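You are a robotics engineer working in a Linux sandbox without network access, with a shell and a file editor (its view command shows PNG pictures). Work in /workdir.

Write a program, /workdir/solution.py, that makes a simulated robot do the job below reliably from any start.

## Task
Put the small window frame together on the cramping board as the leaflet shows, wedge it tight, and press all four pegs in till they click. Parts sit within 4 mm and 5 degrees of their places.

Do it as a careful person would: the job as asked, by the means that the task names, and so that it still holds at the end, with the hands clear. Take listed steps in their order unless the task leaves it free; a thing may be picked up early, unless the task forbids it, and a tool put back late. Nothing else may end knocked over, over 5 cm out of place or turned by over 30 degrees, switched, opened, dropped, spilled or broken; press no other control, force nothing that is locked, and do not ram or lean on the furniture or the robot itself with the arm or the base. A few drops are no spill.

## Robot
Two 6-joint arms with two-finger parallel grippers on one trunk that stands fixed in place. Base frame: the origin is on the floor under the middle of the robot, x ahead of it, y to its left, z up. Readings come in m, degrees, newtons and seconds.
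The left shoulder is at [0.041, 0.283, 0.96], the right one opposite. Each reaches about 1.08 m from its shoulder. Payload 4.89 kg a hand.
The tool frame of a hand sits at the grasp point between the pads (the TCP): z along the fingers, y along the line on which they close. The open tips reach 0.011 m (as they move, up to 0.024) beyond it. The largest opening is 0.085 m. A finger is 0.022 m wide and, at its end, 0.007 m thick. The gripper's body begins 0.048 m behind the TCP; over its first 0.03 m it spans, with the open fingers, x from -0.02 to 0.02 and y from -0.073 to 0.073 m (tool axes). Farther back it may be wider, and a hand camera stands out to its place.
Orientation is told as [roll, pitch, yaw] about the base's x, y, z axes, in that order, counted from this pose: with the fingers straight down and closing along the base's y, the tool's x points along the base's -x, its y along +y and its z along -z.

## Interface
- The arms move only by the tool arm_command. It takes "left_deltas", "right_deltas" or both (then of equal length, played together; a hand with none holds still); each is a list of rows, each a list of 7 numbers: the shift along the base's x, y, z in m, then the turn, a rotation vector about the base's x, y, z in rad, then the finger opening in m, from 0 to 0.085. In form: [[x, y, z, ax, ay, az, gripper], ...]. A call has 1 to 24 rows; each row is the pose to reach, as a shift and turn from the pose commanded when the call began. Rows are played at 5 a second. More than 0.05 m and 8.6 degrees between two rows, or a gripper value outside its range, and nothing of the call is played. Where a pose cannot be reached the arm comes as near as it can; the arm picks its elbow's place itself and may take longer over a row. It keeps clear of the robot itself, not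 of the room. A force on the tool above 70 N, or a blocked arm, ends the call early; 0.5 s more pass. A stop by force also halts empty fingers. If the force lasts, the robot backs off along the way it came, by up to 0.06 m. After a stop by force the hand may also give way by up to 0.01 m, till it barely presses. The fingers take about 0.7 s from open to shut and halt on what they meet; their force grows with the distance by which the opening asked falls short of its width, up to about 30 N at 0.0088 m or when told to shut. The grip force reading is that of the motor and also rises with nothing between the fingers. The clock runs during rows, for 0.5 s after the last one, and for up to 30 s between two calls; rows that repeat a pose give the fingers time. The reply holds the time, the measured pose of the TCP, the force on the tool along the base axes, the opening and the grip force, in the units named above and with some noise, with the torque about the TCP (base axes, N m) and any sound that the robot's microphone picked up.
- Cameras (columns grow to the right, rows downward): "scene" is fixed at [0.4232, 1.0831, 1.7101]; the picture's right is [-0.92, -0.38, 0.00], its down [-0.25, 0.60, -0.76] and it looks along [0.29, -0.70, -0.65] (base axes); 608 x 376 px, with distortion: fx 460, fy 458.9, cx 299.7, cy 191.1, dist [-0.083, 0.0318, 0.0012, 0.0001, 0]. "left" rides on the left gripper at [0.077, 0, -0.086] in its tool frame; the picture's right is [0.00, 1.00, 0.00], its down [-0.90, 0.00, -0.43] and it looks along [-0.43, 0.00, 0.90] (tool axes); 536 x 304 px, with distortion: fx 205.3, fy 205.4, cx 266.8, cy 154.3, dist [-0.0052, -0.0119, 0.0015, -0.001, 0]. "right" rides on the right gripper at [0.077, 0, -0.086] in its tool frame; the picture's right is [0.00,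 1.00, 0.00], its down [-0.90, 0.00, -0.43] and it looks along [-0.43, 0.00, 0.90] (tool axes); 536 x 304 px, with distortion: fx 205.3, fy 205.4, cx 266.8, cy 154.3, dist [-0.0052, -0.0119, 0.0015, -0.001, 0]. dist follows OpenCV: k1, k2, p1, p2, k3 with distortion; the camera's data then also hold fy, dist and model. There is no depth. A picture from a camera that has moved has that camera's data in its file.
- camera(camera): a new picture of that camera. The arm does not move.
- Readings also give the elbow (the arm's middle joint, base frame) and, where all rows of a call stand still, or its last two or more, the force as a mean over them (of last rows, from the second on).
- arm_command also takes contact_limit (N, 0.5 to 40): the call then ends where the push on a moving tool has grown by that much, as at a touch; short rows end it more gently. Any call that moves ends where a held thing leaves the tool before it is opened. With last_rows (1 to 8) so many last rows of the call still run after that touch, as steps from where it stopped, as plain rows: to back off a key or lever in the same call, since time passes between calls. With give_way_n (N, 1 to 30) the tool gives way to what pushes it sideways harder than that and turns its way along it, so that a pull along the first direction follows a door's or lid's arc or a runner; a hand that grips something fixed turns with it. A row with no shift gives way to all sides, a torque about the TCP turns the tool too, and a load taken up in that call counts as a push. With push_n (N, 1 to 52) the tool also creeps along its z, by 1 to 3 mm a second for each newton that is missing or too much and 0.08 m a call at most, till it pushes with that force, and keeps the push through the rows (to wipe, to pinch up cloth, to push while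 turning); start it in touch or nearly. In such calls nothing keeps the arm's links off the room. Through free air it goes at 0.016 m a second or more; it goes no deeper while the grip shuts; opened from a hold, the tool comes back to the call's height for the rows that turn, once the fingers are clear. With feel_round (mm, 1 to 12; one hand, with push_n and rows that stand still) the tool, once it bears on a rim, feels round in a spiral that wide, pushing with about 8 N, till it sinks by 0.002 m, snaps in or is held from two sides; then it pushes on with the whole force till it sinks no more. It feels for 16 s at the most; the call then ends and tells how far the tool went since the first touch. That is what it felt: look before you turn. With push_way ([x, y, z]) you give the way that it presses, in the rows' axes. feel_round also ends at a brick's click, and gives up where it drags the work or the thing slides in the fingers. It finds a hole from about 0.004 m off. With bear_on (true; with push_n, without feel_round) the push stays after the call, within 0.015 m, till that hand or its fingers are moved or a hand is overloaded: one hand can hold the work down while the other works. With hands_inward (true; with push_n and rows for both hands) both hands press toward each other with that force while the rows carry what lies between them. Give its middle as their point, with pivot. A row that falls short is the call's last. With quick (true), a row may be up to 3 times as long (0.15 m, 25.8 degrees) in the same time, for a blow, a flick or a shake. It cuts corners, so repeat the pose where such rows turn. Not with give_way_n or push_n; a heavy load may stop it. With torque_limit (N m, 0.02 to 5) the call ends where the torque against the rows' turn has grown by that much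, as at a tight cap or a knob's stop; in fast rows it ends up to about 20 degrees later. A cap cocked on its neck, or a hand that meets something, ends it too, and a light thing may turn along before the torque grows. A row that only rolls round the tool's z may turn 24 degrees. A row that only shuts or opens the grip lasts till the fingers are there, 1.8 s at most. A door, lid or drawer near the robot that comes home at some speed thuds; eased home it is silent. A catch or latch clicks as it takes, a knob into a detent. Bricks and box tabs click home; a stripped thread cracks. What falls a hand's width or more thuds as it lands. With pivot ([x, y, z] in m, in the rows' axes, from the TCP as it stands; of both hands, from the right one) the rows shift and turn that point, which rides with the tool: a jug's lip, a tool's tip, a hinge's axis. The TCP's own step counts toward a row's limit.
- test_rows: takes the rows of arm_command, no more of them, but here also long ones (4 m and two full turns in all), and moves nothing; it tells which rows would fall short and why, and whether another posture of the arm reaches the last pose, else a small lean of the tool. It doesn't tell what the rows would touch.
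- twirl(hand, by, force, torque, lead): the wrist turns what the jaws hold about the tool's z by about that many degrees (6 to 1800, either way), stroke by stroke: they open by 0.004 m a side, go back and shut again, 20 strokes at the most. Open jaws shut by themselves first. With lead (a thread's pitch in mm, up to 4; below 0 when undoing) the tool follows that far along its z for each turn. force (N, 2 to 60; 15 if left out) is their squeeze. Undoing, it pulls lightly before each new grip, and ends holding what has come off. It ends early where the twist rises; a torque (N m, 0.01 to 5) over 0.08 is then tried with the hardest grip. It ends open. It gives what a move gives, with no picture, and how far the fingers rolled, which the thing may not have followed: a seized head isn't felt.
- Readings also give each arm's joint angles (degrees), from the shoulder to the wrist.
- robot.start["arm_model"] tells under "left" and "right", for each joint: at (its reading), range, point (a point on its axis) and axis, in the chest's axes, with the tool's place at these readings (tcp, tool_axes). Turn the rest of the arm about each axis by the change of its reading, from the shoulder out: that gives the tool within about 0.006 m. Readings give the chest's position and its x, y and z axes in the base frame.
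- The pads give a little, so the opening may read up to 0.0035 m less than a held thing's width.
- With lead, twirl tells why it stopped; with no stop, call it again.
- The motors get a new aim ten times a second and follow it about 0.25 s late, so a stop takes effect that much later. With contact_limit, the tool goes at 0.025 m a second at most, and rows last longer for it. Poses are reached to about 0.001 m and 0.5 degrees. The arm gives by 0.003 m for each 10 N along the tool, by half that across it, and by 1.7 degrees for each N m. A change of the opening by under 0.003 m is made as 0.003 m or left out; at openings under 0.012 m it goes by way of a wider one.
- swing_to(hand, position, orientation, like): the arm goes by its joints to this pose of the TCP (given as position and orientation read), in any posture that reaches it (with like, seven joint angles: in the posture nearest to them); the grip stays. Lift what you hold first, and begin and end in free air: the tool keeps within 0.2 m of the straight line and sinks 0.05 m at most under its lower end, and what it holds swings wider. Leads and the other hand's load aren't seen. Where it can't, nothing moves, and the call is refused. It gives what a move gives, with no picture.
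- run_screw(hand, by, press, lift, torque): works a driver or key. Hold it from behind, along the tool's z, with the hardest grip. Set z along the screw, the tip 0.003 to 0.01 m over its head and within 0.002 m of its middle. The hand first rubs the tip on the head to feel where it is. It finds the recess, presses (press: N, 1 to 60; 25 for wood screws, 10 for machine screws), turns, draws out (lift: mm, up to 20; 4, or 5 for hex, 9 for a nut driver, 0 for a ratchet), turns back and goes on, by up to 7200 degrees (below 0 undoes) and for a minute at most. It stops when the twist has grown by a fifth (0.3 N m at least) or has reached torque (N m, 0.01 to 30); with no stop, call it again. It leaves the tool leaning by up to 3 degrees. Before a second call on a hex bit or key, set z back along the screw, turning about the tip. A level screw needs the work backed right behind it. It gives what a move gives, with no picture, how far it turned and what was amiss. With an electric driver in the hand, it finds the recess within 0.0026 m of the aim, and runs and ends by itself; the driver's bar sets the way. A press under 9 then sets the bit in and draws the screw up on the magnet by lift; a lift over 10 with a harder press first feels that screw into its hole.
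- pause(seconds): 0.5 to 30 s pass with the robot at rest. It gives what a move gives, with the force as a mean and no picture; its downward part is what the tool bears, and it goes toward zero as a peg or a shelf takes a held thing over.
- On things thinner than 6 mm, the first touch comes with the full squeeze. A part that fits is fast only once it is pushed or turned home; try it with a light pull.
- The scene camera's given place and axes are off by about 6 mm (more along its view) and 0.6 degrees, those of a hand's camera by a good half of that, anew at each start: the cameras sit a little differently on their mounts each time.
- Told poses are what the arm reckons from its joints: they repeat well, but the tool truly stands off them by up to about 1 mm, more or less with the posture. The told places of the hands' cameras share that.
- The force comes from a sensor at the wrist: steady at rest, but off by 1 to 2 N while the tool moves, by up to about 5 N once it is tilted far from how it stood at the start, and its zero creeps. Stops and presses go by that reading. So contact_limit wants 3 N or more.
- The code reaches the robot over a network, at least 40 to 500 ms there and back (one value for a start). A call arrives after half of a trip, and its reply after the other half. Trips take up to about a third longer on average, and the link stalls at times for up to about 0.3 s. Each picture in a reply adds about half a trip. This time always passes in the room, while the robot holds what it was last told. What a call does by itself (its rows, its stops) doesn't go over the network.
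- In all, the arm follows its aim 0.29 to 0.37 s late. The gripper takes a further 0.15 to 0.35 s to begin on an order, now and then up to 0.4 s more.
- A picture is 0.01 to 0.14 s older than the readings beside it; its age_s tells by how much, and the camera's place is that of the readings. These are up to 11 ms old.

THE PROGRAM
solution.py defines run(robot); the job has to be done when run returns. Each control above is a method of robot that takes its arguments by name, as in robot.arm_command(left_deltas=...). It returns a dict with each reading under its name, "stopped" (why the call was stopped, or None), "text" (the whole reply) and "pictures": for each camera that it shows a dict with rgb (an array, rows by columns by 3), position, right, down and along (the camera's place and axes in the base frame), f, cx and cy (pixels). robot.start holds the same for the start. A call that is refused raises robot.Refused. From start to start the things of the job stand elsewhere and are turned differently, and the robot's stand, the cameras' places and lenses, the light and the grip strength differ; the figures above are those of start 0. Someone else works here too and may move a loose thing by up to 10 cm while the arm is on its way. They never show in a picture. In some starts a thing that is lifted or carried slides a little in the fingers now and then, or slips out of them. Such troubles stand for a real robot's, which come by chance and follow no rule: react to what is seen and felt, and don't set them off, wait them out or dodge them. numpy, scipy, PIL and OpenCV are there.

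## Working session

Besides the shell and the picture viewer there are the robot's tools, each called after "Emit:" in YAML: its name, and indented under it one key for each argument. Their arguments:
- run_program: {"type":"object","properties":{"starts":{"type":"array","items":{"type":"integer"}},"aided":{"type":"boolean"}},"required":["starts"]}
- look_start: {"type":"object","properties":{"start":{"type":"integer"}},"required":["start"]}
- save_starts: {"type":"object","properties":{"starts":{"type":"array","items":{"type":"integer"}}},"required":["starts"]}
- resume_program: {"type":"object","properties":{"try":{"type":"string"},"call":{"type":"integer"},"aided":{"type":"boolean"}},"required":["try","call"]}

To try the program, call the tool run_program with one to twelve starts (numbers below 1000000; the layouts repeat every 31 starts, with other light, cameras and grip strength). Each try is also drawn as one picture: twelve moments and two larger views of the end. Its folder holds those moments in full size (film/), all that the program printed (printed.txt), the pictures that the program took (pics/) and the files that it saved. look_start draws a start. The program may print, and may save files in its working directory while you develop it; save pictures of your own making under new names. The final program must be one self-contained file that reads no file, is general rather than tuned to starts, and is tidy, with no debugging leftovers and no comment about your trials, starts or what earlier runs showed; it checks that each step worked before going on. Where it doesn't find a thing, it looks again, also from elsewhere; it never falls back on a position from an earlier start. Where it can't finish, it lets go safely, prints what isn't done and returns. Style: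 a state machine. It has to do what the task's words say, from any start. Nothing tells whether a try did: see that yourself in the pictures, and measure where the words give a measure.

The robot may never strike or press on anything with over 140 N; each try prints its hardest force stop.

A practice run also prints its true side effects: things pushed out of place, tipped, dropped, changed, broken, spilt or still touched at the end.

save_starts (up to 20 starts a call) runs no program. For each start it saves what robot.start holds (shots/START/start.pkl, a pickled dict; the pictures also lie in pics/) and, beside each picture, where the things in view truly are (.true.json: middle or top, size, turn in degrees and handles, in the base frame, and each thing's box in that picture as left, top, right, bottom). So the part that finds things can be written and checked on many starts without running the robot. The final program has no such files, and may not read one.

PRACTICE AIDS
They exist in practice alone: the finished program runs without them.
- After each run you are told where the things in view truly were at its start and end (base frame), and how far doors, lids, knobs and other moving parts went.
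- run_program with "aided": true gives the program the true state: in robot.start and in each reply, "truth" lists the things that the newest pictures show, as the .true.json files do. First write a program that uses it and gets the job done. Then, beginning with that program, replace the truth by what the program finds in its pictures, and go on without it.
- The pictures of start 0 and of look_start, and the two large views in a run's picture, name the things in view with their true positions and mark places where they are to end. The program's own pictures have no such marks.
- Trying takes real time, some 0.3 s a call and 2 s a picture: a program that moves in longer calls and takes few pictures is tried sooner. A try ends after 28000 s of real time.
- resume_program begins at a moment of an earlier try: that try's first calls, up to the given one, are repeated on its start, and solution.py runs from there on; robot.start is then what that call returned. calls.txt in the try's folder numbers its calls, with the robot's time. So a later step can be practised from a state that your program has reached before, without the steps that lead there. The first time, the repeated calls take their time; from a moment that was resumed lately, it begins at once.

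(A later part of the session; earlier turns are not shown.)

```bash
cd /workdir; cat src/40*.py src/50*.py
```

```text
# ---------------------------------------------------------------- vision

CELL = 0.002                                    # the size of a cell in the maps of the bench

# How freely a fit may shift and turn a thing.
AT_REST = np.array([0.01, 0.01, 1e-6, 1e-4, 1e-4, 10.0])
ROUGHLY_AT_REST = np.array([0.01, 0.01, 0.003, 0.5, 0.5, 10.0])
IN_A_HOLE = np.array([0.0001, 0.0001, 0.003, 0.3, 0.3, 1e-4])
FIXED = np.array([0.001, 0.001, 1e-6, 1e-4, 1e-4, 0.15])
IN_HAND = np.array([0.0002, 0.0002, 0.003, 0.3, 3.0, 1.0])


def lattice(x0, x1, y0, y1, z):
    """The points of a map, with x running along its rows and y down its columns."""
    x, y = np.meshgrid(np.arange(x0, x1, CELL), np.arange(y0, y1, CELL))
    return np.stack([x, y, np.full(x.shape, z)], -1)


def hull(pixels):
    """The convex outline of the pixels, in eighths of a pixel."""
    return cv2.convexHull(np.round(np.clip(pixels, -2000, 2000) * 8).astype(np.int32))


def paint(image, pixels, value, grow=0):
    cv2.fillConvexPoly(image, hull(pixels), value, shift=3)
    cv2.polylines(image, [hull(pixels)], True, value, 2 * grow + 1, shift=3)


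def sample(image, pixels):
    pixels = pixels.astype(np.float32)
    return cv2.remap(image, pixels[..., 0], pixels[..., 1], cv2.INTER_LINEAR)


def camera_frame(picture):
    result = frame(*picture["position"])
    result[:3, :3] = Rotation.from_matrix(np.array([picture["right"], picture["down"], picture["along"]]).T).as_matrix()
    return result


class View:
    """A picture from a hand's camera, placed by that hand's present calibration."""

    def __init__(self, hand, picture, tool, opening):
        self.hand, self.picture, self.tool, self.opening = hand, picture, tool, opening
        self.told = camera_frame(picture)
        red, green, blue = cv2.split(cv2.GaussianBlur(np.asarray(picture["rgb"], np.float32), (0, 0), 0.6) + 6.0)
        self.tone = cv2.merge([(red + green + blue) / 3, 2.0 * (red - green), green - blue])
        self.colour = cv2.GaussianBlur(cv2.merge([np.log(red / green), np.log(green)]), (0, 0), 0.7)
        self.settle()

    def settle(self):
        """Takes over the hand's calibration and blanks out the hand's own fingers."""
        self.camera = self.told @ self.hand.mount
        self.eye = self.camera[:3, 3]
        self.free = np.zeros(self.tone.shape[:2], np.uint8)
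        self.free[3:-3, 3:-3] = 1
        for piece in self.tool @ gripper_boxes(self.opening)[:7]:
            paint(self.free, self.project(carry(piece, CUBE)), 0, 2 if self.hand.calibrated else 10)

    def project(self, points, camera=None):
        camera = self.camera if camera is None else camera
        local = (points - camera[:3, 3]) @ camera[:3, :3]
        depth = np.maximum(local[..., 2], 1e-3)
        x, y = local[..., 0] / depth, local[..., 1] / depth
        k1, k2, p1, p2, k3 = self.picture.get("dist", [0.0] * 5)
        r2 = np.minimum(x * x + y * y, 3.0)
        scale = 1 + r2 * (k1 + r2 * (k2 + r2 * k3)) + 2 * np.clip(p1 * y + p2 * x, -0.02, 0.02)
        return np.stack([self.picture["f"] * (x * scale + p2 * r2) + self.picture["cx"],
                         self.picture.get("fy", self.picture["f"]) * (y * scale + p1 * r2) + self.picture["cy"]], -1)

    def shows(self, points, things):
        """Which points are in the picture and hidden neither by the fingers nor by the things."""
        shown = sample(self.free, self.project(points)[None])[0] > 0
        for thing in things:
            if shown.any():
                shown[shown] = ~thing.hides(points[shown], self.eye)
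        return shown

    def colour_of(self, points, things=()):
        """The median redness and log brightness at the points, or None if none shows."""
        shown = self.shows(points, things)
        return np.median(sample(self.colour, self.project(points[shown])[None])[0], 0) if shown.any() else None

    def level_map(self, points, things):
        """A map of new edges, as doubled angles, and of the redness; also how well each cell is seen."""
        pixels, height = self.project(points), points[0, 0, 2]
        tone = sample(self.tone, pixels)
        across, down = (cv2.Sobel(tone, cv2.CV_32F, *way) / (8 * tone[..., :1] + 200.0) for way in ((1, 0), (0, 1)))
        doubled = np.dstack([(across ** 2 - down ** 2).sum(-1), 2 * (across * down).sum(-1)])
        slope = np.sqrt(norm(doubled, axis=-1))
        strength = ramp(slope, 0.008, 0.04) * slope / (cv2.dilate(slope, np.ones((3, 3))) + 1e-6)
        free = self.free.copy()
        for corners in (carry(thing.pose, corners) for thing in things for corners in thing.shape.corners):
            cv2.polylines(free, [hull(self.project(corners))], True, 0, 3, shift=3)
            if corners[:, 2].max() > height:
                paint(free, self.project(np.maximum(corners, [-9.0, -9.0, height])), 0)
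        return (np.dstack([unit(doubled) * strength[..., None], sample(self.colour, pixels)[..., 0] - self.hand.grey]),
                sample(free, pixels)[..., None] / ((points - self.eye) ** 2).sum(-1, keepdims=True) ** 1.5)

    def visible_edges(self, thing, others):
        index = thing.shape.edges_seen_from(carry(inv(thing.pose), self.eye))
        return index[self.shows(carry(thing.pose, thing.shape.points[index]), [thing, *others])]

    def match(self, thing, index, reach):
        """Seeks the picture's edge across each sampled edge: its normal, place, miss and contrast."""
        points = carry(thing.pose, thing.shape.points[index])
        pixels = self.project(points)
        along = unit(self.project(points + 0.001 * thing.shape.tangents[index] @ thing.pose[:3, :3].T) - pixels)
        normals = along[:, ::-1] * [1, -1]
        steps = np.arange(-2 * reach - 1.5, 2 * reach + 1.6, 0.5)
        line = pixels[:, None] + normals[:, None] * steps[:, None]
        profile = sum(sample(self.tone, line + aside * along[:, None]) for aside in (-1.0, 0.0, 1.0)) / 3
        slope = norm(profile[:, 2:] - profile[:, :-2], axis=2) / (profile[..., 0].mean(1, keepdims=True) + 25.0)
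        before, here, after = slope[:, :-2], slope[:, 1:-1], slope[:, 2:]
        peaks = (here >= before) & (here > after) & (sample(self.free, line[:, 2:-2]) > 0)
        misses = steps[2:-2] + 0.25 * (before - after) / np.minimum(before + after - 2 * here, -1e-6)
        merit = peaks * np.minimum(here, 0.12) * np.exp(-0.5 * (misses / reach) ** 2)
        best = np.arange(len(index)), merit.argmax(1)
        miss = np.where(peaks[best], misses[best], 0.0)
        return normals, (normals * pixels).sum(1) + miss, miss, ramp(here[best] * peaks[best], 0.012, 0.04)


def solve(misses, weights, spread, change, slack):
    """Robust least squares for the change that cancels the misses, with a prior of that spread."""
    for _ in range(3):
        now = misses(change)
        slopes = np.stack([(misses(change + step) - now) / 0.01 for step in np.diag(spread) * 0.01], 1)
        trust = weights / (1 + (now / slack) ** 2) / 0.7 ** 2
        curvature = slopes.T @ (slopes * trust[:, None]) + np.eye(len(spread))
        change = change - spread * np.linalg.solve(curvature, slopes.T @ (trust * now) + change / spread)
    return change


def fit(thing, views, others, spread=AT_REST, axes=None, reaches=(4.0, 2.5, 1.5, 1.0)):
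    """Moves the thing till its edges lie on those in the views; spread is its freedom along the axes."""
    start = thing.pose
    axes = frame(*thing.middle) if axes is None else axes
    rest, change = inv(axes) @ start, np.zeros(6)
    seen = [(view, view.visible_edges(thing, others)) for view in views]
    seen = [(view, index) for view, index in seen if len(index) >= 6]
    for reach in reaches if seen else ():
        found = [(view, thing.shape.points[index], *view.match(thing, index, reach)) for view, index in seen]

        def misses(trial):
            pose = axes @ nudge(trial) @ rest
            return np.concatenate([(view.project(carry(pose, points)) * normals).sum(1) - places
                                   for view, points, normals, places, _, _ in found])

        change = solve(misses, np.concatenate([each[-1] for each in found]), spread, change, 0.6 * reach)
        thing.pose = axes @ nudge(change) @ rest


def support(thing, views, others):
    """The share of the thing's visible edges that the views bear out, and how much of it they show."""
    hits, rims, shown = [np.zeros(0)], [np.zeros(0, bool)], 0.0
    for view in views:
        index = view.visible_edges(thing, others)
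        if len(index) >= 6:
            _, _, miss, contrast = view.match(thing, index, 1.0)
            hits.append(contrast * ramp(abs(miss), 1.6, 0.8))
            rims.append(thing.shape.is_rim[index])
            shown = max(shown, len(index) / len(thing.shape.edges_seen_from(carry(inv(thing.pose), view.eye))))
    hits, weights = np.concatenate(hits), 1.0 + np.concatenate(rims)
    return (hits @ weights) / max(weights.sum(), 1.0), shown


def calibrate(hand, views, board, others):
    """Finds how the camera sits on its mount, together with the place of the board."""
    spread = np.array([0.003, 0.003, 0.003, 0.4, 0.4, 0.4, 0.01, 0.01, 1.0])
    start, change = board.pose, np.zeros(9)
    for reach in (5.0, 4.0, 3.0, 2.0, 1.5, 1.0, 1.0):
        seen = [(view, view.visible_edges(board, others)) for view in views]
        found = [(view, BOARD.points[index], *view.match(board, index, reach), 1 + 2 * BOARD.is_rim[index])
                 for view, index in seen if len(index)]

        def misses(trial):
            mount, pose = nudge(trial[:6]), start @ frame(trial[6], trial[7], yaw=trial[8])
            return np.concatenate([(view.project(carry(pose, points), view.told @ mount) * normals).sum(1) - places
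                                   for view, points, normals, places, _, _, _ in found])

        change = solve(misses, np.concatenate([each[-2] * each[-1] for each in found]), spread, change, 0.4 * reach)
        hand.mount, board.pose = nudge(change[:6]), start @ frame(change[6], change[7], yaw=change[8])
        hand.calibrated = reach <= 2.0
        for view in views:
            view.settle()
    top = carry(board.pose, level(np.transpose(combinations(*[np.linspace(-0.1, 0.1, 12)] * 2)), 0.0))
    hand.grey = np.median([colour[0] for colour in (view.colour_of(top, others) for view in views) if colour is not None])


# ---------------------------------------------------------------- what lies on the bench

STANDING = frame(pitch=-90.0)
LEANING = frame(z=0.005, pitch=-59.6)

# How each shape can rest on a flat top, and the steps in which its turn is sought.
RESTS = {
    STILE: [(frame(z=0.015), np.arange(0, 180, 3))],
    RAIL: [(frame(z=0.015), np.arange(0, 180, 5))],
    BLOCK: [(frame(z=0.012), np.arange(0, 180, 5))],
    WEDGE: [(frame(z=0.012), np.arange(0, 360, 8))],
    DOG: [(frame(z=0.03) @ STANDING, [0]), (frame(z=0.012), np.arange(0, 360, 12))],
    PEG: [(frame(z=0.005), np.arange(0, 180, 10))],
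}
# The range of each shape's redness, counted from that of the grey board.
REDNESS = {STILE: (0.04, 0.7), RAIL: (0.04, 0.7), BLOCK: (-0.07, 0.13),
           WEDGE: (-0.12, 0.25), DOG: (-0.14, 0.16), PEG: (0.0, 0.4)}
CONTENTS = {STILE: 2, RAIL: 2, BLOCK: 1, PEG: 4, WEDGE: 2, DOG: 2}

# The heights of the bench and of the board, and how far each reaches from the board's middle.
TOPS = [(BENCH_Z, (-0.22, 0.48, -0.56, 0.76)), (BOARD_Z, (-0.19, 0.19, -0.22, 0.22))]
# In the board's frame: the bench top, and the room taken by the post and by the work further left.
BENCH = box(-0.2, 0.49, -0.54, 1.3, -0.2, BENCH_Z - BOARD_Z)
POST = np.array([box(-0.348, -0.317, -0.8, -0.572, -0.5, 0.25), box(-0.328, -0.2, -0.8, -0.626, -0.5, 1.2)])
OTHER_WORK = np.array([box(-0.105, -0.025, 0.67, 0.75, -0.03, 0.15), box(-0.02, 0.5, 0.74, 1.3, -0.03, 0.25)])


def outline_from_above(shape, rest):
    """The edge samples that the resting shape shows from straight above, and their directions."""
    index = shape.edges_seen_from(carry(inv(rest), 5 * UP))
    points = carry(rest, shape.points[index])
    shown = ~Thing(shape, rest).hides(points, 5 * UP) & (points[:, 2] > 0.8 * rest[2, 3])
    _, spaced = np.unique(np.round(points[shown, :2] / 0.004), axis=0, return_index=True)
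    return points[shown][spaced], shape.tangents[index[shown][spaced]] @ rest[:3, :3].T


def edge_filters(outline, tangents, yaw):
    """The pair of filters that matches the turned outline to a map of doubled angles."""
    half = int(norm(outline[:, :2], axis=1).max() / CELL) + 2
    columns, rows = np.round(carry(frame(yaw=yaw), outline)[:, :2] / CELL).astype(int).T + half
    doubled = 2 * np.radians(heading(tangents) + yaw + 90.0)
    filters = np.zeros((2, 2 * half + 1, 2 * half + 1), np.float32)
    np.add.at(filters, (slice(None), rows, columns), np.array([np.cos(doubled), np.sin(doubled)]) / len(outline))
    return filters


def board_in(view):
    """The board, found by its pair of dog holes, or None."""
    points = lattice(0.5, 1.1, -0.5, 0.6, BOARD_Z)
    pixels = view.project(points)
    light = sample(view.colour, pixels)[..., 1]
    depth = cv2.morphologyEx(light, cv2.MORPH_BLACKHAT, np.ones((13, 13)))
    depth = cv2.GaussianBlur(np.minimum(depth, 1.0), (0, 0), 2.2) * sample(view.free, pixels)
    peaks = (depth > 0.3) & (depth == cv2.dilate(depth, np.ones((11, 11))))
    spots = points[peaks][np.argsort(-depth[peaks])[:25]]
    best, best_share = None, 0.75
    for left, right in itertools.permutations(spots, 2):
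        yaw = wrap(heading(left - right) - 90.0)
        if abs(norm(left - right) - 2 * DOG_HOLES[0][1]) < 0.012 and abs(yaw) < 30.0:
            board = Thing(BOARD, frame(*(left + right) / 2, yaw) @ frame(-DOG_HOLES[0][0]))
            fit(board, [view], [], ROUGHLY_AT_REST, reaches=(2.5, 2.0, 1.5, 1.0))
            share, shown = support(board, [view], [])
            if share > best_share and shown > 0.4:
                best, best_share = Thing(BOARD, frame(*board.middle[:2], BOARD_Z, heading(board.pose[:3, 0]))), share
    return best


def leaflet_in(views, board):
    """The leaflet that leans behind the board, found by its white margin, or None."""
    rim = np.array([(0.0, y, 0.0) for y in np.linspace(-0.2, 0.2, 12)]
                   + [(x, y, 0.0) for x in np.linspace(0.01, 0.13, 6) for y in (-0.21, 0.21)])
    inward = np.where(rim[:, :1] == 0.0, [0.007, 0.0, 0.0], rim * [0.0, -0.007 / 0.21, 0.0])
    feet = level(np.transpose(combinations(np.arange(0.16, 0.34, 0.007), np.arange(-0.24, 0.24, 0.01))), BENCH_Z - BOARD_Z)
    tried = []
    for yaw in np.arange(-20.0, 21.0, 2.5):
        inner, outer = (carry(board.pose, feet[:, None] + carry(frame(yaw=yaw) @ LEANING, rim + way * inward)) for way in (1, -1))
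        score = np.zeros(len(feet))
        for view in views:
            inside, outside = view.project(inner), view.project(outer)
            step = sample(view.colour, inside)[..., 1] - sample(view.colour, outside)[..., 1]
            score += (np.clip(step, -0.6, 0.6) * sample(view.free, inside) * sample(view.free, outside)).sum(1)
        tried.append((score.max(), Thing(LEAFLET, board.pose @ frame(*feet[score.argmax()], yaw) @ LEANING)))
    leaflet = max(tried, key=lambda each: each[0])[1]
    fit(leaflet, views, [board], ROUGHLY_AT_REST)
    share, _ = support(leaflet, views, [board])
    return leaflet if share > 0.6 else None


def overlap(thing, other):
    if clearance(thing.boxes, other.boxes) > 1e-6:
        return False
    return other.hides(carry(thing.pose, thing.shape.inside), thing.middle + 1e-6).mean() > 0.1


class Scene:
    """The board and the things round it, as far as they have been seen."""

    def __init__(self, board):
        self.board, self.surveyed = board, board.pose
        self.things = []
        self.last_loss = board.middle

    def all(self, shape):
        return [thing for thing in self.things if thing.shape is shape]

    def others(self, *these):
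        return [thing for thing in [self.board, *self.things] if thing not in these]

    def missing(self):
        return [shape for shape, count in CONTENTS.items() if len(self.all(shape)) < count]

    def on_board(self, x=0.0, y=0.0, z=0.0, yaw=0.0):
        return self.board.pose @ frame(x, y, z, yaw)

    def floor(self, point):
        """The height of the top under that point."""
        x, y, _ = carry(inv(self.board.pose), point)
        return BOARD_Z if abs(x) < 0.15 and abs(y) < 0.18 else BENCH_Z

    def post(self):
        return self.board.pose @ POST

    def obstacles(self, *except_these, post=True):
        return np.vstack([self.board.pose @ np.vstack([[BENCH], OTHER_WORK])] + [self.post()] * post
                         + [thing.boxes for thing in self.others(*except_these)])

    def host(self, thing):
        """The thing in whose hole this one stands, if any."""
        if thing.upright:
            foot = thing.middle - 0.02 * thing.axis
            return next((other for other in self.others(thing) if other.hides(foot[None], foot + 1e-6)[0]), None)

    def move(self, thing, pose):
        for guest in [other for other in self.things if self.host(other) is thing]:
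            guest.pose = pose @ inv(thing.pose) @ guest.pose
        thing.pose = pose

    def forget(self, thing):
        gone = [other for other in self.things if other is thing or self.host(other) is thing]
        self.things = [other for other in self.things if other not in gone]
        self.last_loss = thing.middle

    def likeness(self, thing, views, others):
        """How well the views bear the thing out, from 0 to 1, and how much of it they show."""
        share, shown = support(thing, views, others)
        low, high = REDNESS[thing.shape]
        inside = carry(thing.pose, thing.shape.inside)
        colours = [(view.colour_of(inside, others), view.hand.grey) for view in views]
        redness = [colour[0] - grey for colour, grey in colours if colour is not None]
        return share * (not redness or low < np.median(redness) < high), shown

    def align(self, view):
        """Shifts the scene by the little that this arm, in this posture, sees the board off its place."""
        seen = Thing(BOARD, self.surveyed)
        fit(seen, [view], self.things, FIXED, reaches=(2.0, 1.5, 1.0))
        shift = seen.pose @ inv(self.board.pose)
        for thing in self.others(view.hand.held):
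            thing.pose = shift @ thing.pose

    def refresh(self, view, *targets):
        """Measures the targets, follows what has moved and forgets what is gone; returns the things it saw."""
        self.align(view)
        seen = []
        for thing in sorted(self.things, key=lambda each: each.shape in ROUND):
            if thing.shape is LEAFLET or thing is view.hand.held or thing not in self.things \
                    or norm(thing.corners - view.eye, axis=1).min() > 0.33:
                continue
            others, trial = self.others(thing), Thing(thing.shape, thing.pose)
            fit(trial, [view], others, IN_A_HOLE if self.host(thing) else AT_REST, reaches=(3.0, 2.0, 1.5, 1.0))
            share, shown = support(trial, [view], others)
            thing.note = round(float(share), 2), round(shown, 2)
            if share > 0.55 and shown > 0.25:
                if thing in targets or share > support(thing, [view], others)[0] + 0.1:
                    self.move(thing, trial.pose)
                seen.append(thing)
            elif share < 0.4 and shown > 0.55:
                self.forget(thing)
        return seen + self.complete([view])

    def complete(self, views):
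        """Seeks all that is missing in the views; returns what it found."""
        known = len(self.things)
        for shape in CONTENTS:
            if shape is PEG:
                self.find_standing_pegs(views)
            if shape in self.missing():
                self.hunt(shape, views)
        return self.things[known:]

    def find_standing_pegs(self, views):
        for shape, places, height in ((BLOCK, BLOCK_HOLES, 0.021), (STILE, STILE_HOLES, 0.015)):
            for host, (x, y) in itertools.product(self.all(shape), places):
                peg = Thing(PEG, host.pose @ frame(x, y, height) @ STANDING)
                if PEG in self.missing() and all(norm((peg.middle - other.middle)[:2]) > 0.01 for other in self.all(PEG)):
                    fit(peg, views, self.others(), IN_A_HOLE, reaches=(2.0, 1.0))
                    share, shown = self.likeness(peg, views, self.others())
                    peg.note = round(float(share), 2), round(shown, 2)
                    if share > 0.6 and shown > 0.3:
                        self.things.append(peg)

    def hunt(self, shape, views):
        """Adds the things of that shape which the views show and which are not yet known."""
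        tried = []
        for (rest, yaws), (floor, extent) in itertools.product(RESTS[shape], TOPS):
            for pose in itertools.islice(self.proposals(shape, views, rest, yaws, floor, extent), 10):
                for turn in (0,) if shape is RAIL or len(yaws) == 1 else (0, 180):
                    thing = Thing(shape, pose @ frame(yaw=turn))
                    fit(thing, views, self.others())
                    share, shown = self.likeness(thing, views, self.others())
                    thing.note = round(float(share), 2), round(shown, 2)
                    if share > 0.65 and shown > 0.4:
                        tried.append((share, thing))
        for _, thing in sorted(tried, key=lambda each: -each[0]):
            if shape in self.missing() and not any(overlap(thing, other) for other in self.others()):
                self.things.append(thing)

    def proposals(self, shape, views, rest, yaws, floor, extent):
        """Free places at which the views show the shape's outline, the likeliest first."""
        outline, tangents = outline_from_above(shape, rest)
        points = lattice(*np.add(extent, np.repeat(self.board.middle[:2], 2)), floor + np.median(outline[:, 2]))
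        maps = [view.level_map(points, self.others()) for view in views]
        fused = np.float32(sum(layers * weight for layers, weight in maps) / (1.0 + sum(weight for _, weight in maps)))
        scores = np.array([sum(cv2.filter2D(fused[..., i], -1, kernel)
                               for i, kernel in enumerate(edge_filters(outline, tangents, yaw))) for yaw in yaws])
        redness = cv2.GaussianBlur(fused[..., 2], (0, 0), 1.0)
        best = scores.max(0) * ramp(redness, REDNESS[shape][0] - 0.08, REDNESS[shape][0])
        peaks = np.argwhere((best > 0.1) & (best == cv2.dilate(best, np.ones((7, 7)))))
        for row, column in sorted(peaks, key=lambda cell: -best[tuple(cell)]):
            thing = Thing(shape, frame(*points[row, column, :2], floor, yaws[scores[:, row, column].argmax()]) @ rest)
            if self.floor(thing.middle) == floor and not any(overlap(thing, other) for other in self.others()):
                yield thing.pose
```

```bash
cd /workdir; cat src/60*.py; cat dev/x_log.py dev/ed.py dev/ds.py dev/layouts.py
```

```text
# ---------------------------------------------------------------- one arm

def path_through(corners, step=0.002, turn=0.5):
    legs = [np.array(corners[:1], float)]
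    for start, end in zip(corners, corners[1:]):
        count = int(max(norm(end[:3] - start[:3]) / step, abs(end[3:] - start[3:]).sum() / turn)) + 1
        legs.append(np.linspace(start, end, count + 1)[1:])
    return np.vstack(legs)


class Arm:
    """Commands one arm by absolute poses, and keeps its readings and its camera's calibration."""

    def __init__(self, robot, name):
        self.robot, self.name, self.side = robot, name, 1 if name == "left" else -1
        self.mount, self.calibrated, self.grey = np.eye(4), False, 0.0
        self.held, self.grasp, self.clicks = None, None, 0
        self.read(robot.start)
        self.aim, self.opening = self.pose, min(self.width, OPEN)
        self.lens = inv(self.tool) @ camera_frame(robot.start["pictures"][name])
        self.home = np.array([0.52, 0.45 if self.side > 0 else -0.27, 1.02, 0.0, 0.0, 0.0])

    def read(self, reply):
        roll, pitch, yaw = reply[self.name + "_orientation"]
        self.tool = frame(*reply[self.name + "_position"], yaw, pitch, roll)
        self.tool[:3, :3] = self.tool[:3, :3] @ FINGERS_DOWN
        self.pose = self.unwound(tool_poses(self.tool))
        self.force = np.array(reply[self.name + "_ft_force"], float)
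        self.width = reply[self.name + "_width"]
        heard = [line for line in reply["text"].splitlines() if line.startswith("heard")]
        self.clicks += any("snap" in line or "click" in line for line in heard)
        if self.held:
            self.held.pose = self.tool @ self.grasp

    def unwound(self, pose):
        """The pose with its yaw counted the way in which the wrist can turn to it."""
        middle = heading(Posture(self.side, tool_frames([pose])).ahead[0])
        return np.r_[pose[:3], middle + wrap(pose[3] - middle), pose[4:]]

    @property
    def parked(self):
        return norm(self.aim[:3] - self.home[:3]) < 0.01

    def boxes(self):
        return np.vstack([self.tool @ gripper_boxes(self.opening), Posture(self.side, self.tool[None]).boxes()[0]])

    def command(self, rows, **options):
        reply = self.robot.arm_command(**{self.name + "_deltas": [[*map(float, row), self.opening] for row in rows]},
                                       **options)
        self.read(reply)
        fell_short = "out of reach" in reply["text"]
        if reply["stopped"] or fell_short:
            self.aim = self.pose
        if self.held and ("left the tool" in (reply["stopped"] or "") or self.width < self.opening + 0.003):
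            raise Trouble(f"the {self.held.shape.name} slipped from the fingers")
        if fell_short:
            raise Trouble("a pose was out of reach")
        return reply["stopped"]

    def follow(self, corners, step=0.04, rest=1, touch=None):
        """Goes through the poses in rows of that step. With touch, tells whether that force stopped it."""
        path = path_through([self.aim, *map(self.unwound, corners)], min(0.002, step / 4))
        frames, at = tool_frames(path), 0
        while True:
            turns = Rotation.from_matrix(frames[:, :3, :3] @ frames[at, :3, :3].T).as_rotvec()
            deltas, rows = np.c_[path[:, :3] - path[at, :3], turns], []
            while at < len(path) - 1 and len(rows) < 24 - rest and norm(turns[at]) < 2.6:
                gone = np.cumsum(norm(np.diff(deltas[at:].reshape(-1, 2, 3), axis=0), axis=2) / [step, 0.14], 0).max(1)
                at += max(1, np.searchsorted(gone, 1.001))
                rows.append(deltas[at])
            arrived = at == len(path) - 1
            stopped = self.command(rows + rows[-1:] * (rest * arrived), **({"contact_limit": touch} if touch else {}))
            if stopped and not touch:
                raise Trouble("the arm met something")
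            if stopped:
                return True
            self.aim = path[at]
            if arrived:
                return False

    def move(self, pose, **options):
        return self.follow([pose], **options)

    def shift(self, shift, **options):
        return self.move(shifted(self.aim, shift), **options)

    def move_exactly(self, pose):
        """Moves in free air, and makes up for what the arm falls short."""
        for _ in range(3):
            self.move(pose, step=0.02, rest=2)
            error = self.pose - self.aim
            if norm(error[:3]) < 0.0007 and abs(error[3:]).max() < 0.5:
                return
            self.aim = self.pose

    def feel_for_hole(self):
        """Feels round on a hole's rim, and pushes the held thing in where it sinks."""
        self.command(np.zeros((2, 6)), push_n=10.0, feel_round=8.0, push_way=[0.0, 0.0, -1.0])
        self.aim = self.pose

    def set_fingers(self, opening):
        self.opening = float(np.clip(opening, 0.0, OPEN))
        self.command(np.zeros((3, 6)))

    def look(self):
        picture = self.robot.camera(camera=self.name)["pictures"][self.name]
        self.tool = camera_frame(picture) @ inv(self.lens)
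        if self.held:
            self.held.pose = self.tool @ self.grasp
        return View(self, picture, self.tool, float(np.clip(self.width, 0.0, OPEN)))


import pickle as _pk, time as _tm, traceback as _tb
_LOG=[]; _TXT=[]; _JOB=[]
class _Spy:
    def __init__(s,r): s.r=r; s.start=r.start; s.time=r.start['time']; s.truth=r.start.get('truth'); s.n=0
    def __getattr__(s,k):
        f=getattr(s.r,k)
        def g(**kw):
            rep=f(**kw); s.n+=1; s.time=rep.get('time',s.time); s.last=rep
            if k=='camera': s.truth=rep.get('truth')
            else:
                h=[l for l in rep['text'].splitlines() if l.startswith('heard')]
                if h or (rep['stopped'] and 'as much as was asked' not in rep['stopped']): _say('  !',h,(rep['stopped'] or '')[:90])
            return rep
        return g
def _say(*w):
    r=_JOB[0].arms[0].robot
    _TXT.append(f"[{r.n} {r.time:.0f}s] "+' '.join(str(x.tolist()) if isinstance(x,np.ndarray) else str(x) for x in w))
_look=Arm.look
def _logged(self):
    v=_look(self); sc=_JOB[0].scene
    _LOG.append(dict(hand=self.name,picture={k:x for k,x in v.picture.items() if k!='rgb'},tool=v.tool,opening=v.opening,truth=self.robot.truth,time=self.robot.time,mount=self.mount,grey=self.grey,n=self.robot.n,
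       things=sc and [(t.shape.name,t.pose,t is self.held) for t in sc.others()],surveyed=sc and sc.surveyed))
    return v
Arm.look=_logged
_refresh=Scene.refresh
def _lr(self,view,*a):
    before=list(self.things); seen=_refresh(self,view,*a)
    _LOG[-1]['after']=[(t.shape.name,t.pose,t is view.hand.held) for t in self.others()]
    for t in before:
        if t not in self.things: _say('  lost',t.shape.name,np.round(t.middle,3),getattr(t,'note',None),'pic',len(_LOG)-1)
    for t in self.things:
        if t not in before: _say('  found',t.shape.name,np.round(t.middle,3),np.round(t.axis,2),getattr(t,'note',None),'pic',len(_LOG)-1)
    return seen
Scene.refresh=_lr
Job.note=lambda self,*w:_say('  ',*w)
def _wrap(name):
    f=getattr(Job,name)
    def g(self):
        if name!='choose':
            m=self.step and self.part and self.step.misfit(self.part,self.scene.board)
            _say(name,self.step and self.step.name,*((np.round(m[0]*1000,1),round(m[1],1)) if m and name not in('put_down','insert','search','recover') else ()),'pic',len(_LOG))
        try: return f(self)
        except Trouble as e: _say('  TROUBLE',e); raise
    g.__name__=name; setattr(Job,name,g)
for _n in 'find_board survey search choose bring put_down insert square_up slide_in drive_wedge press_in recover finish drag inspect'.split():
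    if hasattr(Job,_n): _wrap(_n)
_print=print
def print(*a):
    if str(a[0]).startswith(('Not done','The frame','Trace')): _print(*a)
def run(robot):
    j=Job(_Spy(robot)); _JOB.append(j)
    try: j.run()
    except Exception: print(_tb.format_exc()); _say(_tb.format_exc())
    if j.scene: _say('end',[(s.name,np.round(s.misfit(j.part_at(s),j.scene.board)[0]*1000,1).tolist()) for s in j.steps if j.part_at(s)],'cpu',round(_tm.process_time()))
    _pk.dump(_LOG,open('log.pkl','wb')); open('trace.txt','w').write('\n'.join(_TXT)+'\n')
import glob
class F:
    def __init__(s,n): s.p=glob.glob(f'/workdir/src/{n}*.py')[0] if str(n).isdigit() else n; s.s=open(s.p).read()
    def r(s,a,b,n=1):
        assert s.s.count(a)>=1,('missing',a); assert n==0 or s.s.count(a)==n,('count',s.s.count(a),a)
        s.s=s.s.replace(a,b); return s
    def between(s,a,b,new):
        assert s.s.count(a)==1,('count',s.s.count(a),a); i=s.s.index(a); j=s.s.index(b,i+1) if b else len(s.s); s.s=s.s[:i]+new+s.s[j:]; return s
    def w(s): open(s.p,'w').write(s.s)
import pickle,glob,os,sys,time
sys.path.insert(0,'/workdir/dev')
from layouts import *
class H:
    def __init__(s,name): s.name=name; s.mount=np.eye(4); s.calibrated=False; s.grey=0.0; s.held=None; s.side=1 if name=='left' else -1
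def load(run):
    log=pickle.load(open(f'{run}/log.pkl','rb'))
    pngs=[p for p in sorted(glob.glob(f'{run}/pics/*.png')) if not os.path.basename(p).startswith('000_')]
    assert len(pngs)==len(log),(len(pngs),len(log))
    for e,p in zip(log,pngs):
        e['picture']['rgb']=cv2.imread(p)[:,:,::-1].copy(); e['png']=p
    return log
def views(log):
    hands={n:H(n) for n in('left','right')}
    return hands,[View(hands[e['hand']],e['picture'],e['tool'],e['opening']) for e in log]
def start_of(run): return int(run.rsplit('start',1)[1])
def draw(view,things,scale=2,others=None):
    im=cv2.resize(np.ascontiguousarray(view.picture['rgb'][:,:,::-1]),None,fx=scale,fy=scale,interpolation=cv2.INTER_CUBIC)
    for t in things:
        idx=view.visible_edges(t,[o for o in (others or things) if o is not t])
        if len(idx):
            for p in view.project(carry(t.pose,t.shape.points[idx])):
                x,y=(p+0.5)*scale-0.5
                cv2.circle(im,(int(round(x)),int(round(y))),0,(0,0,255),-1)
    return im
RUNS=sorted(glob.glob('/workdir/runs/011_*')+glob.glob('/workdir/runs/012_*'))
def prepared(run):
    log=load(run); hands,vs=views(log); n0=len(vs)-14
    b=[b for b in map(board_in,vs[:n0]) if b][0]
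    for h,own in(('left',vs[n0:n0+4]),('right',vs[n0+7:n0+11])):
        calibrate(hands[h],own,b,[])
    for v in vs: v.settle()
    sc=Scene(b)
    tr=[]
    for e in log:
        for t in e['truth']:
            if not any(o['name']==t['name'] and np.allclose(o['centre'],t['centre'],atol=.003) for o in tr): tr.append(t)
    return sc,vs[n0:],tr,log[n0:]
NAME={v:k for k,v in SH.items()}
def errs(th,tr):
    c=[t for t in tr if t['name']==NAME.get(th.shape)]
    if not c: return None
    t=min(c,key=lambda t:norm(np.array(t['centre'])-th.middle))
    d=(th.middle-t['centre'])*1000
    dy=wrap(heading(th.pose[:3,0])-t['yaw']) if th.shape not in(DOG,PEG) else 0
    if th.shape is RAIL: dy=(dy+90)%180-90
    return np.r_[d,dy]
BYNAME={s.name:s for s in (LEAFLET,STILE,RAIL,BLOCK,WEDGE,DOG,PEG,BOARD)}
def crop(v,th,others=(),r=40,scale=4,overlay=True):
    im=draw(v,[th] if overlay else [],scale,list(others) or None); c=v.project(th.middle[None])[0]*scale
    im=cv2.copyMakeBorder(im,*[r*scale]*4,0); x,y=int(c[0])+r*scale,int(c[1])+r*scale
    if not(r*scale<=x<im.shape[1]-r*scale and r*scale<=y<im.shape[0]-r*scale): return None
    return im[y-r*scale:y+r*scale,x-r*scale:x+r*scale]
def sheet(ims,cols,out='/tmp/m.png'):
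    ims=[i for i in ims if i is not None]
    while len(ims)%cols: ims.append(ims[0]*0)
    cv2.imwrite(out,np.vstack([np.hstack(ims[i:i+cols]) for i in range(0,len(ims),cols)]))
def at(log,i,after=False):
    """view and scene of log entry i"""
    e=log[i]; h=H(e['hand']); h.mount=e['mount']; h.grey=e['grey']; h.calibrated=True
    v=View(h,e['picture'],e['tool'],e['opening'])
    L=e.get('after') if after and e.get('after') else e['things']
    ts=[Thing(BYNAME[n],p) for n,p,_ in L]; sc=Scene(ts[0]); sc.things=ts[1:]; sc.surveyed=e['surveyed']
    h.held=next((t for t,(_,_,hd) in zip(ts,L) if hd),None)
    return v,sc
def truths(e,name): return [(t['centre'],t['yaw'],t['tilt']) for t in e['truth'] or [] if name in t['name']]
def zoom(v,things,centre,r=60,scale=3,others=None):
    im=draw(v,things,scale,others); im=cv2.copyMakeBorder(im,*[r*scale]*4,0); x,y=(np.array(centre)*scale).astype(int)+r*scale
    return im[y-r*scale:y+r*scale,x-r*scale:x+r*scale]
import json,pickle
from sol import *
BY=[.02,.07,-.08,-.03,.02,-.08,-.03,-.13,.02,.07,-.03,.07,-.08,-.13,.07,.02,-.03,.02,-.03,-.08,-.08,-.03,-.03,-.03,-.13,-.03,-.13,.07,-.13,.07,-.13]
def board(s): return frame(0.8528 if s%31 in(13,17,25) else 0.8028,BY[s%31],BOARD_Z)
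SH={'frame stile':STILE,'frame rail':RAIL,'cramp wedge':WEDGE,'round dog':DOG,'frame peg':PEG,'peg block':BLOCK}
def thing(t):
    sh=SH[t['name']]
    if sh in(DOG,PEG): return Thing(sh,frame(*t['centre'],yaw=t['yaw'])@(STANDING if t['tilt']<45 else np.eye(4)))
    return Thing(sh,frame(*t['centre'],yaw=t['yaw']))
def truth(s):
    out=[]
    for c in('scene','left','right'):
        for t in json.load(open(f'/workdir/shots/{s}/pics/000_{c}.true.json'))['things']:
            if t['name'] in SH and not any(o['name']==t['name'] and o['centre']==t['centre'] for o in out): out.append(t)
    return out
def scene(s):
    sc=Scene(Thing(BOARD,board(s))); sc.things=[thing(t) for t in truth(s)]
    if not sc.all(BLOCK) and len(sc.all(PEG))==4:
        p=sc.all(PEG); m=np.mean([q.middle for q in p],0); y=[t['yaw'] for t in truth(s) if t['name']=='frame peg'][0]-90
        sc.things.append(Thing(BLOCK,frame(m[0],m[1],0.752,yaw=y)@frame(0,0.024)))
    sc.things.append(Thing(LEAFLET,sc.on_board(0.26,0,-0.022)@LEANING))
    return sc
class Rob:
    def __init__(s,n): s.start=pickle.load(open(f'/workdir/shots/{n}/start.pkl','rb'))
```

```bash
cd /workdir; for s in 3 5; do echo "== $s"; cut -c1-230 runs/015_start$s/trace.txt | tail -n 62; done
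```

```text
== 3
left_ft_force: [0.4, -0.1, 0.6]
left_mean force: [0.31, -0.29, 0.5]
left_ft_torque: [0.0, 0.06, -0.01]
left_width: 0.0853
left_finger_force: 0.1
left_joint angles: [-20.7, -4.4, 0.0, 112.5, 108.4, 90.0, -20.9]
le
[195 396s]    steady [0.46, 0.5, 0.69, 0.65, 0.49] [-2.0, 0.7, -9.1] [0.7, 4.1, -0.5]
[198 402s]    insert 1.8 [-1.1, -1.2, -1.7]
[203 408s] bring right dog pic 50
[205 413s]    plan right transfer 0.0 [0.84, -0.352, 0.803, 0.0, 0.0, 0.0] [0.706, -0.114, 0.805, 14.082, 0.0, 0.0]
[210 423s]    grip 23.8 True (0.77, 0.36) [0.7, 0.3, -0.0]
[210 423s] insert right dog pic 52
[213 427s]    steady [0.98, 0.84, 0.84, 0.8, 0.82] [0.0, 0.0, 0.0] [0.0, 0.0, 0.0]
[216 433s]    insert 2.5 [0.3, -0.1, -1.1]
[221 440s] bring left wedge pic 54
[224 446s]    plan left transfer 0.2 [0.884, 0.383, 0.769, 1.945, 0.0, 0.0] [0.701, -0.024, 0.791, -110.06, -0.0, 0.0]
[229 456s]    grip 24.1 True (1.0, 0.41) [-0.1, 0.3, 0.0]
[229 456s] put_down left wedge pic 56
[232 462s]    steady [1.08, 0.89, 0.76, 0.76, 0.99] [0.0, 0.0, 0.0] [-0.0, 0.0, -0.0]
[239 473s] drive_wedge left wedge [-22.7, -65.0, -0.0] 15.5 pic 58
[241 476s]    push left [0.678, -0.074, 0.793, 331.266, 5.0, 0.0] [0.717, -0.002, 0.793, 331.266, 5.0, 0.0]
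[246 490s]    drive False [0.1, 0.3, -0.2] [0.0, 0.2, 0.3]
[247 490s]    wedge left True (0.93, 0.7) 1.2
[249 491s]    wedge left True (0.95, 0.7) 0.3
[253 497s] bring right wedge pic 62
[255 501s]    plan left transfer 0.2 [0.805, 0.469, 0.77, 7.89, 5.0, 0.0] [0.704, -0.194, 0.792, -108.062, 5.0, -0.0]
[259 510s]   TROUBLE the grip on the wedge is not right
[259 510s] recover right wedge pic 63
[263 516s]   lost wedge [0.795, 0.469, 0.752] (0.22, 1.0) pic 63
[263 516s]   found wedge [0.717, 0.462, 0.752] [0.99, 0.11, -0.0] (1.0, 0.66) pic 63
[263 516s] bring right wedge pic 64
[265 519s]    plan left transfer 0.2 [0.728, 0.463, 0.77, 6.445, 5.0, 0.0] [0.705, -0.194, 0.792, -108.16, 5.0, 0.0]
[270 529s]    grip 24.1 True (1.0, 0.49) [-0.3, 0.1, -0.0]
[270 529s] put_down right wedge pic 66
[274 539s]    steady [1.08, 0.95, 0.95, 1.0, 0.97] [0.0, 0.0, 0.0] [-0.0, 0.0, -0.0]
[281 550s] drive_wedge right wedge [-20.3, -67.3, -0.0] 13.2 pic 68
[281 550s]   TROUBLE there is no clear way for the arm
[281 550s] recover right wedge pic 68
[284 557s] drive_wedge right wedge [-20.3, -67.3, -0.0] 13.1 pic 69
[284 557s]   TROUBLE there is no clear way for the arm
[284 557s] recover right wedge pic 69
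[287 562s] drive_wedge right wedge [-20.3, -67.4, -0.0] 13.1 pic 70
[287 562s]   TROUBLE there is no clear way for the arm
[287 562s] recover right wedge pic 70
[290 567s] drive_wedge right wedge [-20.3, -67.4, -0.0] 13.1 pic 71
[290 567s]   TROUBLE there is no clear way for the arm
[290 567s] recover right wedge pic 71
[293 572s] drive_wedge right wedge [-20.3, -67.4, -0.0] 13.1 pic 72
[293 572s]   TROUBLE there is no clear way for the arm
[293 572s] recover right wedge pic 72
[296 577s] drive_wedge right wedge [-20.3, -67.4, -0.0] 13.1 pic 73
[296 577s]   TROUBLE there is no clear way for the arm
[296 577s] recover right wedge pic 73
[299 582s] drive_wedge right wedge [-20.3, -67.4, -0.0] 13.1 pic 74
[299 582s]   TROUBLE there is no clear way for the arm
[299 582s] recover right wedge pic 74
[302 587s] drive_wedge right wedge [-20.3, -67.4, -0.0] 13.1 pic 75
[302 587s]   TROUBLE there is no clear way for the arm
[302 587s] recover right wedge pic 75
[305 593s] finish right wedge [-20.3, -67.4, -0.0] 13.1 pic 76
[306 597s] end [('far stile', [0.6, 0.3, -0.0]), ('left rail', [0.1, -1.0, -0.0]), ('right rail', [-0.7, 0.4, -0.0]), ('near stile', [0.2, 0.9, -0.0]), ('left dog', [-0.0, -0.0, 0.0]), ('right dog', [0.0, 0.0, -0.8]), ('left wedge
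== 5
[266 533s] recover right wedge pic 64
[267 536s]   TROUBLE there is no clear way for the arm
[267 536s] recover right wedge pic 64
[268 540s]   TROUBLE there is no clear way for the arm
[268 540s] recover right wedge pic 64
[269 543s]   TROUBLE there is no clear way for the arm
[269 543s] recover right wedge pic 64
[270 547s]   TROUBLE there is no clear way for the arm
[270 547s] recover right wedge pic 64
[271 550s]   TROUBLE there is no clear way for the arm
[271 550s] recover right wedge pic 64
[272 554s]   TROUBLE there is no clear way for the arm
[272 554s] recover right wedge pic 64
[273 557s]   TROUBLE there is no clear way for the arm
[273 557s] recover right wedge pic 64
[274 561s]   TROUBLE there is no clear way for the arm
[274 561s] recover right wedge pic 64
[275 564s]   TROUBLE there is no clear way for the arm
[275 564s] recover right wedge pic 64
[276 568s]   TROUBLE there is no clear way for the arm
[276 568s] recover right wedge pic 64
[277 571s]   TROUBLE there is no clear way for the arm
[277 571s] recover right wedge pic 64
[278 574s]   TROUBLE there is no clear way for the arm
[278 574s] recover right wedge pic 64
[279 578s]   TROUBLE there is no clear way for the arm
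[279 578s] recover right wedge pic 64
[280 581s]   TROUBLE there is no clear way for the arm
[280 581s] recover right wedge pic 64
[281 584s]   TROUBLE there is no clear way for the arm
[281 584s] recover right wedge pic 64
[282 588s]   TROUBLE there is no clear way for the arm
[282 588s] recover right wedge pic 64
[283 591s]   TROUBLE there is no clear way for the arm
[283 591s] recover right wedge pic 64
[284 595s]   TROUBLE there is no clear way for the arm
[284 595s] recover right wedge pic 64
[285 598s]   TROUBLE there is no clear way for the arm
[285 598s] recover right wedge pic 64
[286 602s]   TROUBLE there is no clear way for the arm
[286 602s] recover right wedge pic 64
[287 605s]   TROUBLE there is no clear way for the arm
[287 605s] recover right wedge pic 64
[288 609s]   TROUBLE there is no clear way for the arm
[288 609s] recover right wedge pic 64
[289 612s]   TROUBLE there is no clear way for the arm
[289 612s] recover right wedge pic 64
[290 616s]   TROUBLE there is no clear way for the arm
[290 616s] recover right wedge pic 64
[291 619s]   TROUBLE there is no clear way for the arm
[291 619s] recover right wedge pic 64
[292 622s]   TROUBLE there is no clear way for the arm
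[292 622s] recover right wedge pic 64
[293 626s]   TROUBLE there is no clear way for the arm
[293 626s] recover right wedge pic 64
[294 629s]   TROUBLE there is no clear way for the arm
[294 629s] recover right wedge pic 64
[295 632s]   TROUBLE there is no clear way for the arm
[295 632s] recover right wedge pic 64
[296 636s]   TROUBLE there is no clear way for the arm
[296 636s] finish right wedge [-20.1, -68.3, -0.0] 13.1 pic 64
[297 643s] end [('far stile', [0.5, 0.2, -0.0]), ('left rail', [1.0, 0.2, -0.0]), ('right rail', [-0.2, -0.2, -0.0]), ('near stile', [0.2, 0.3, -0.0]), ('left dog', [-0.2, 0.2, -1.6]), ('right dog', [-0.1, 0.1, -1.3]), ('left wedg
```

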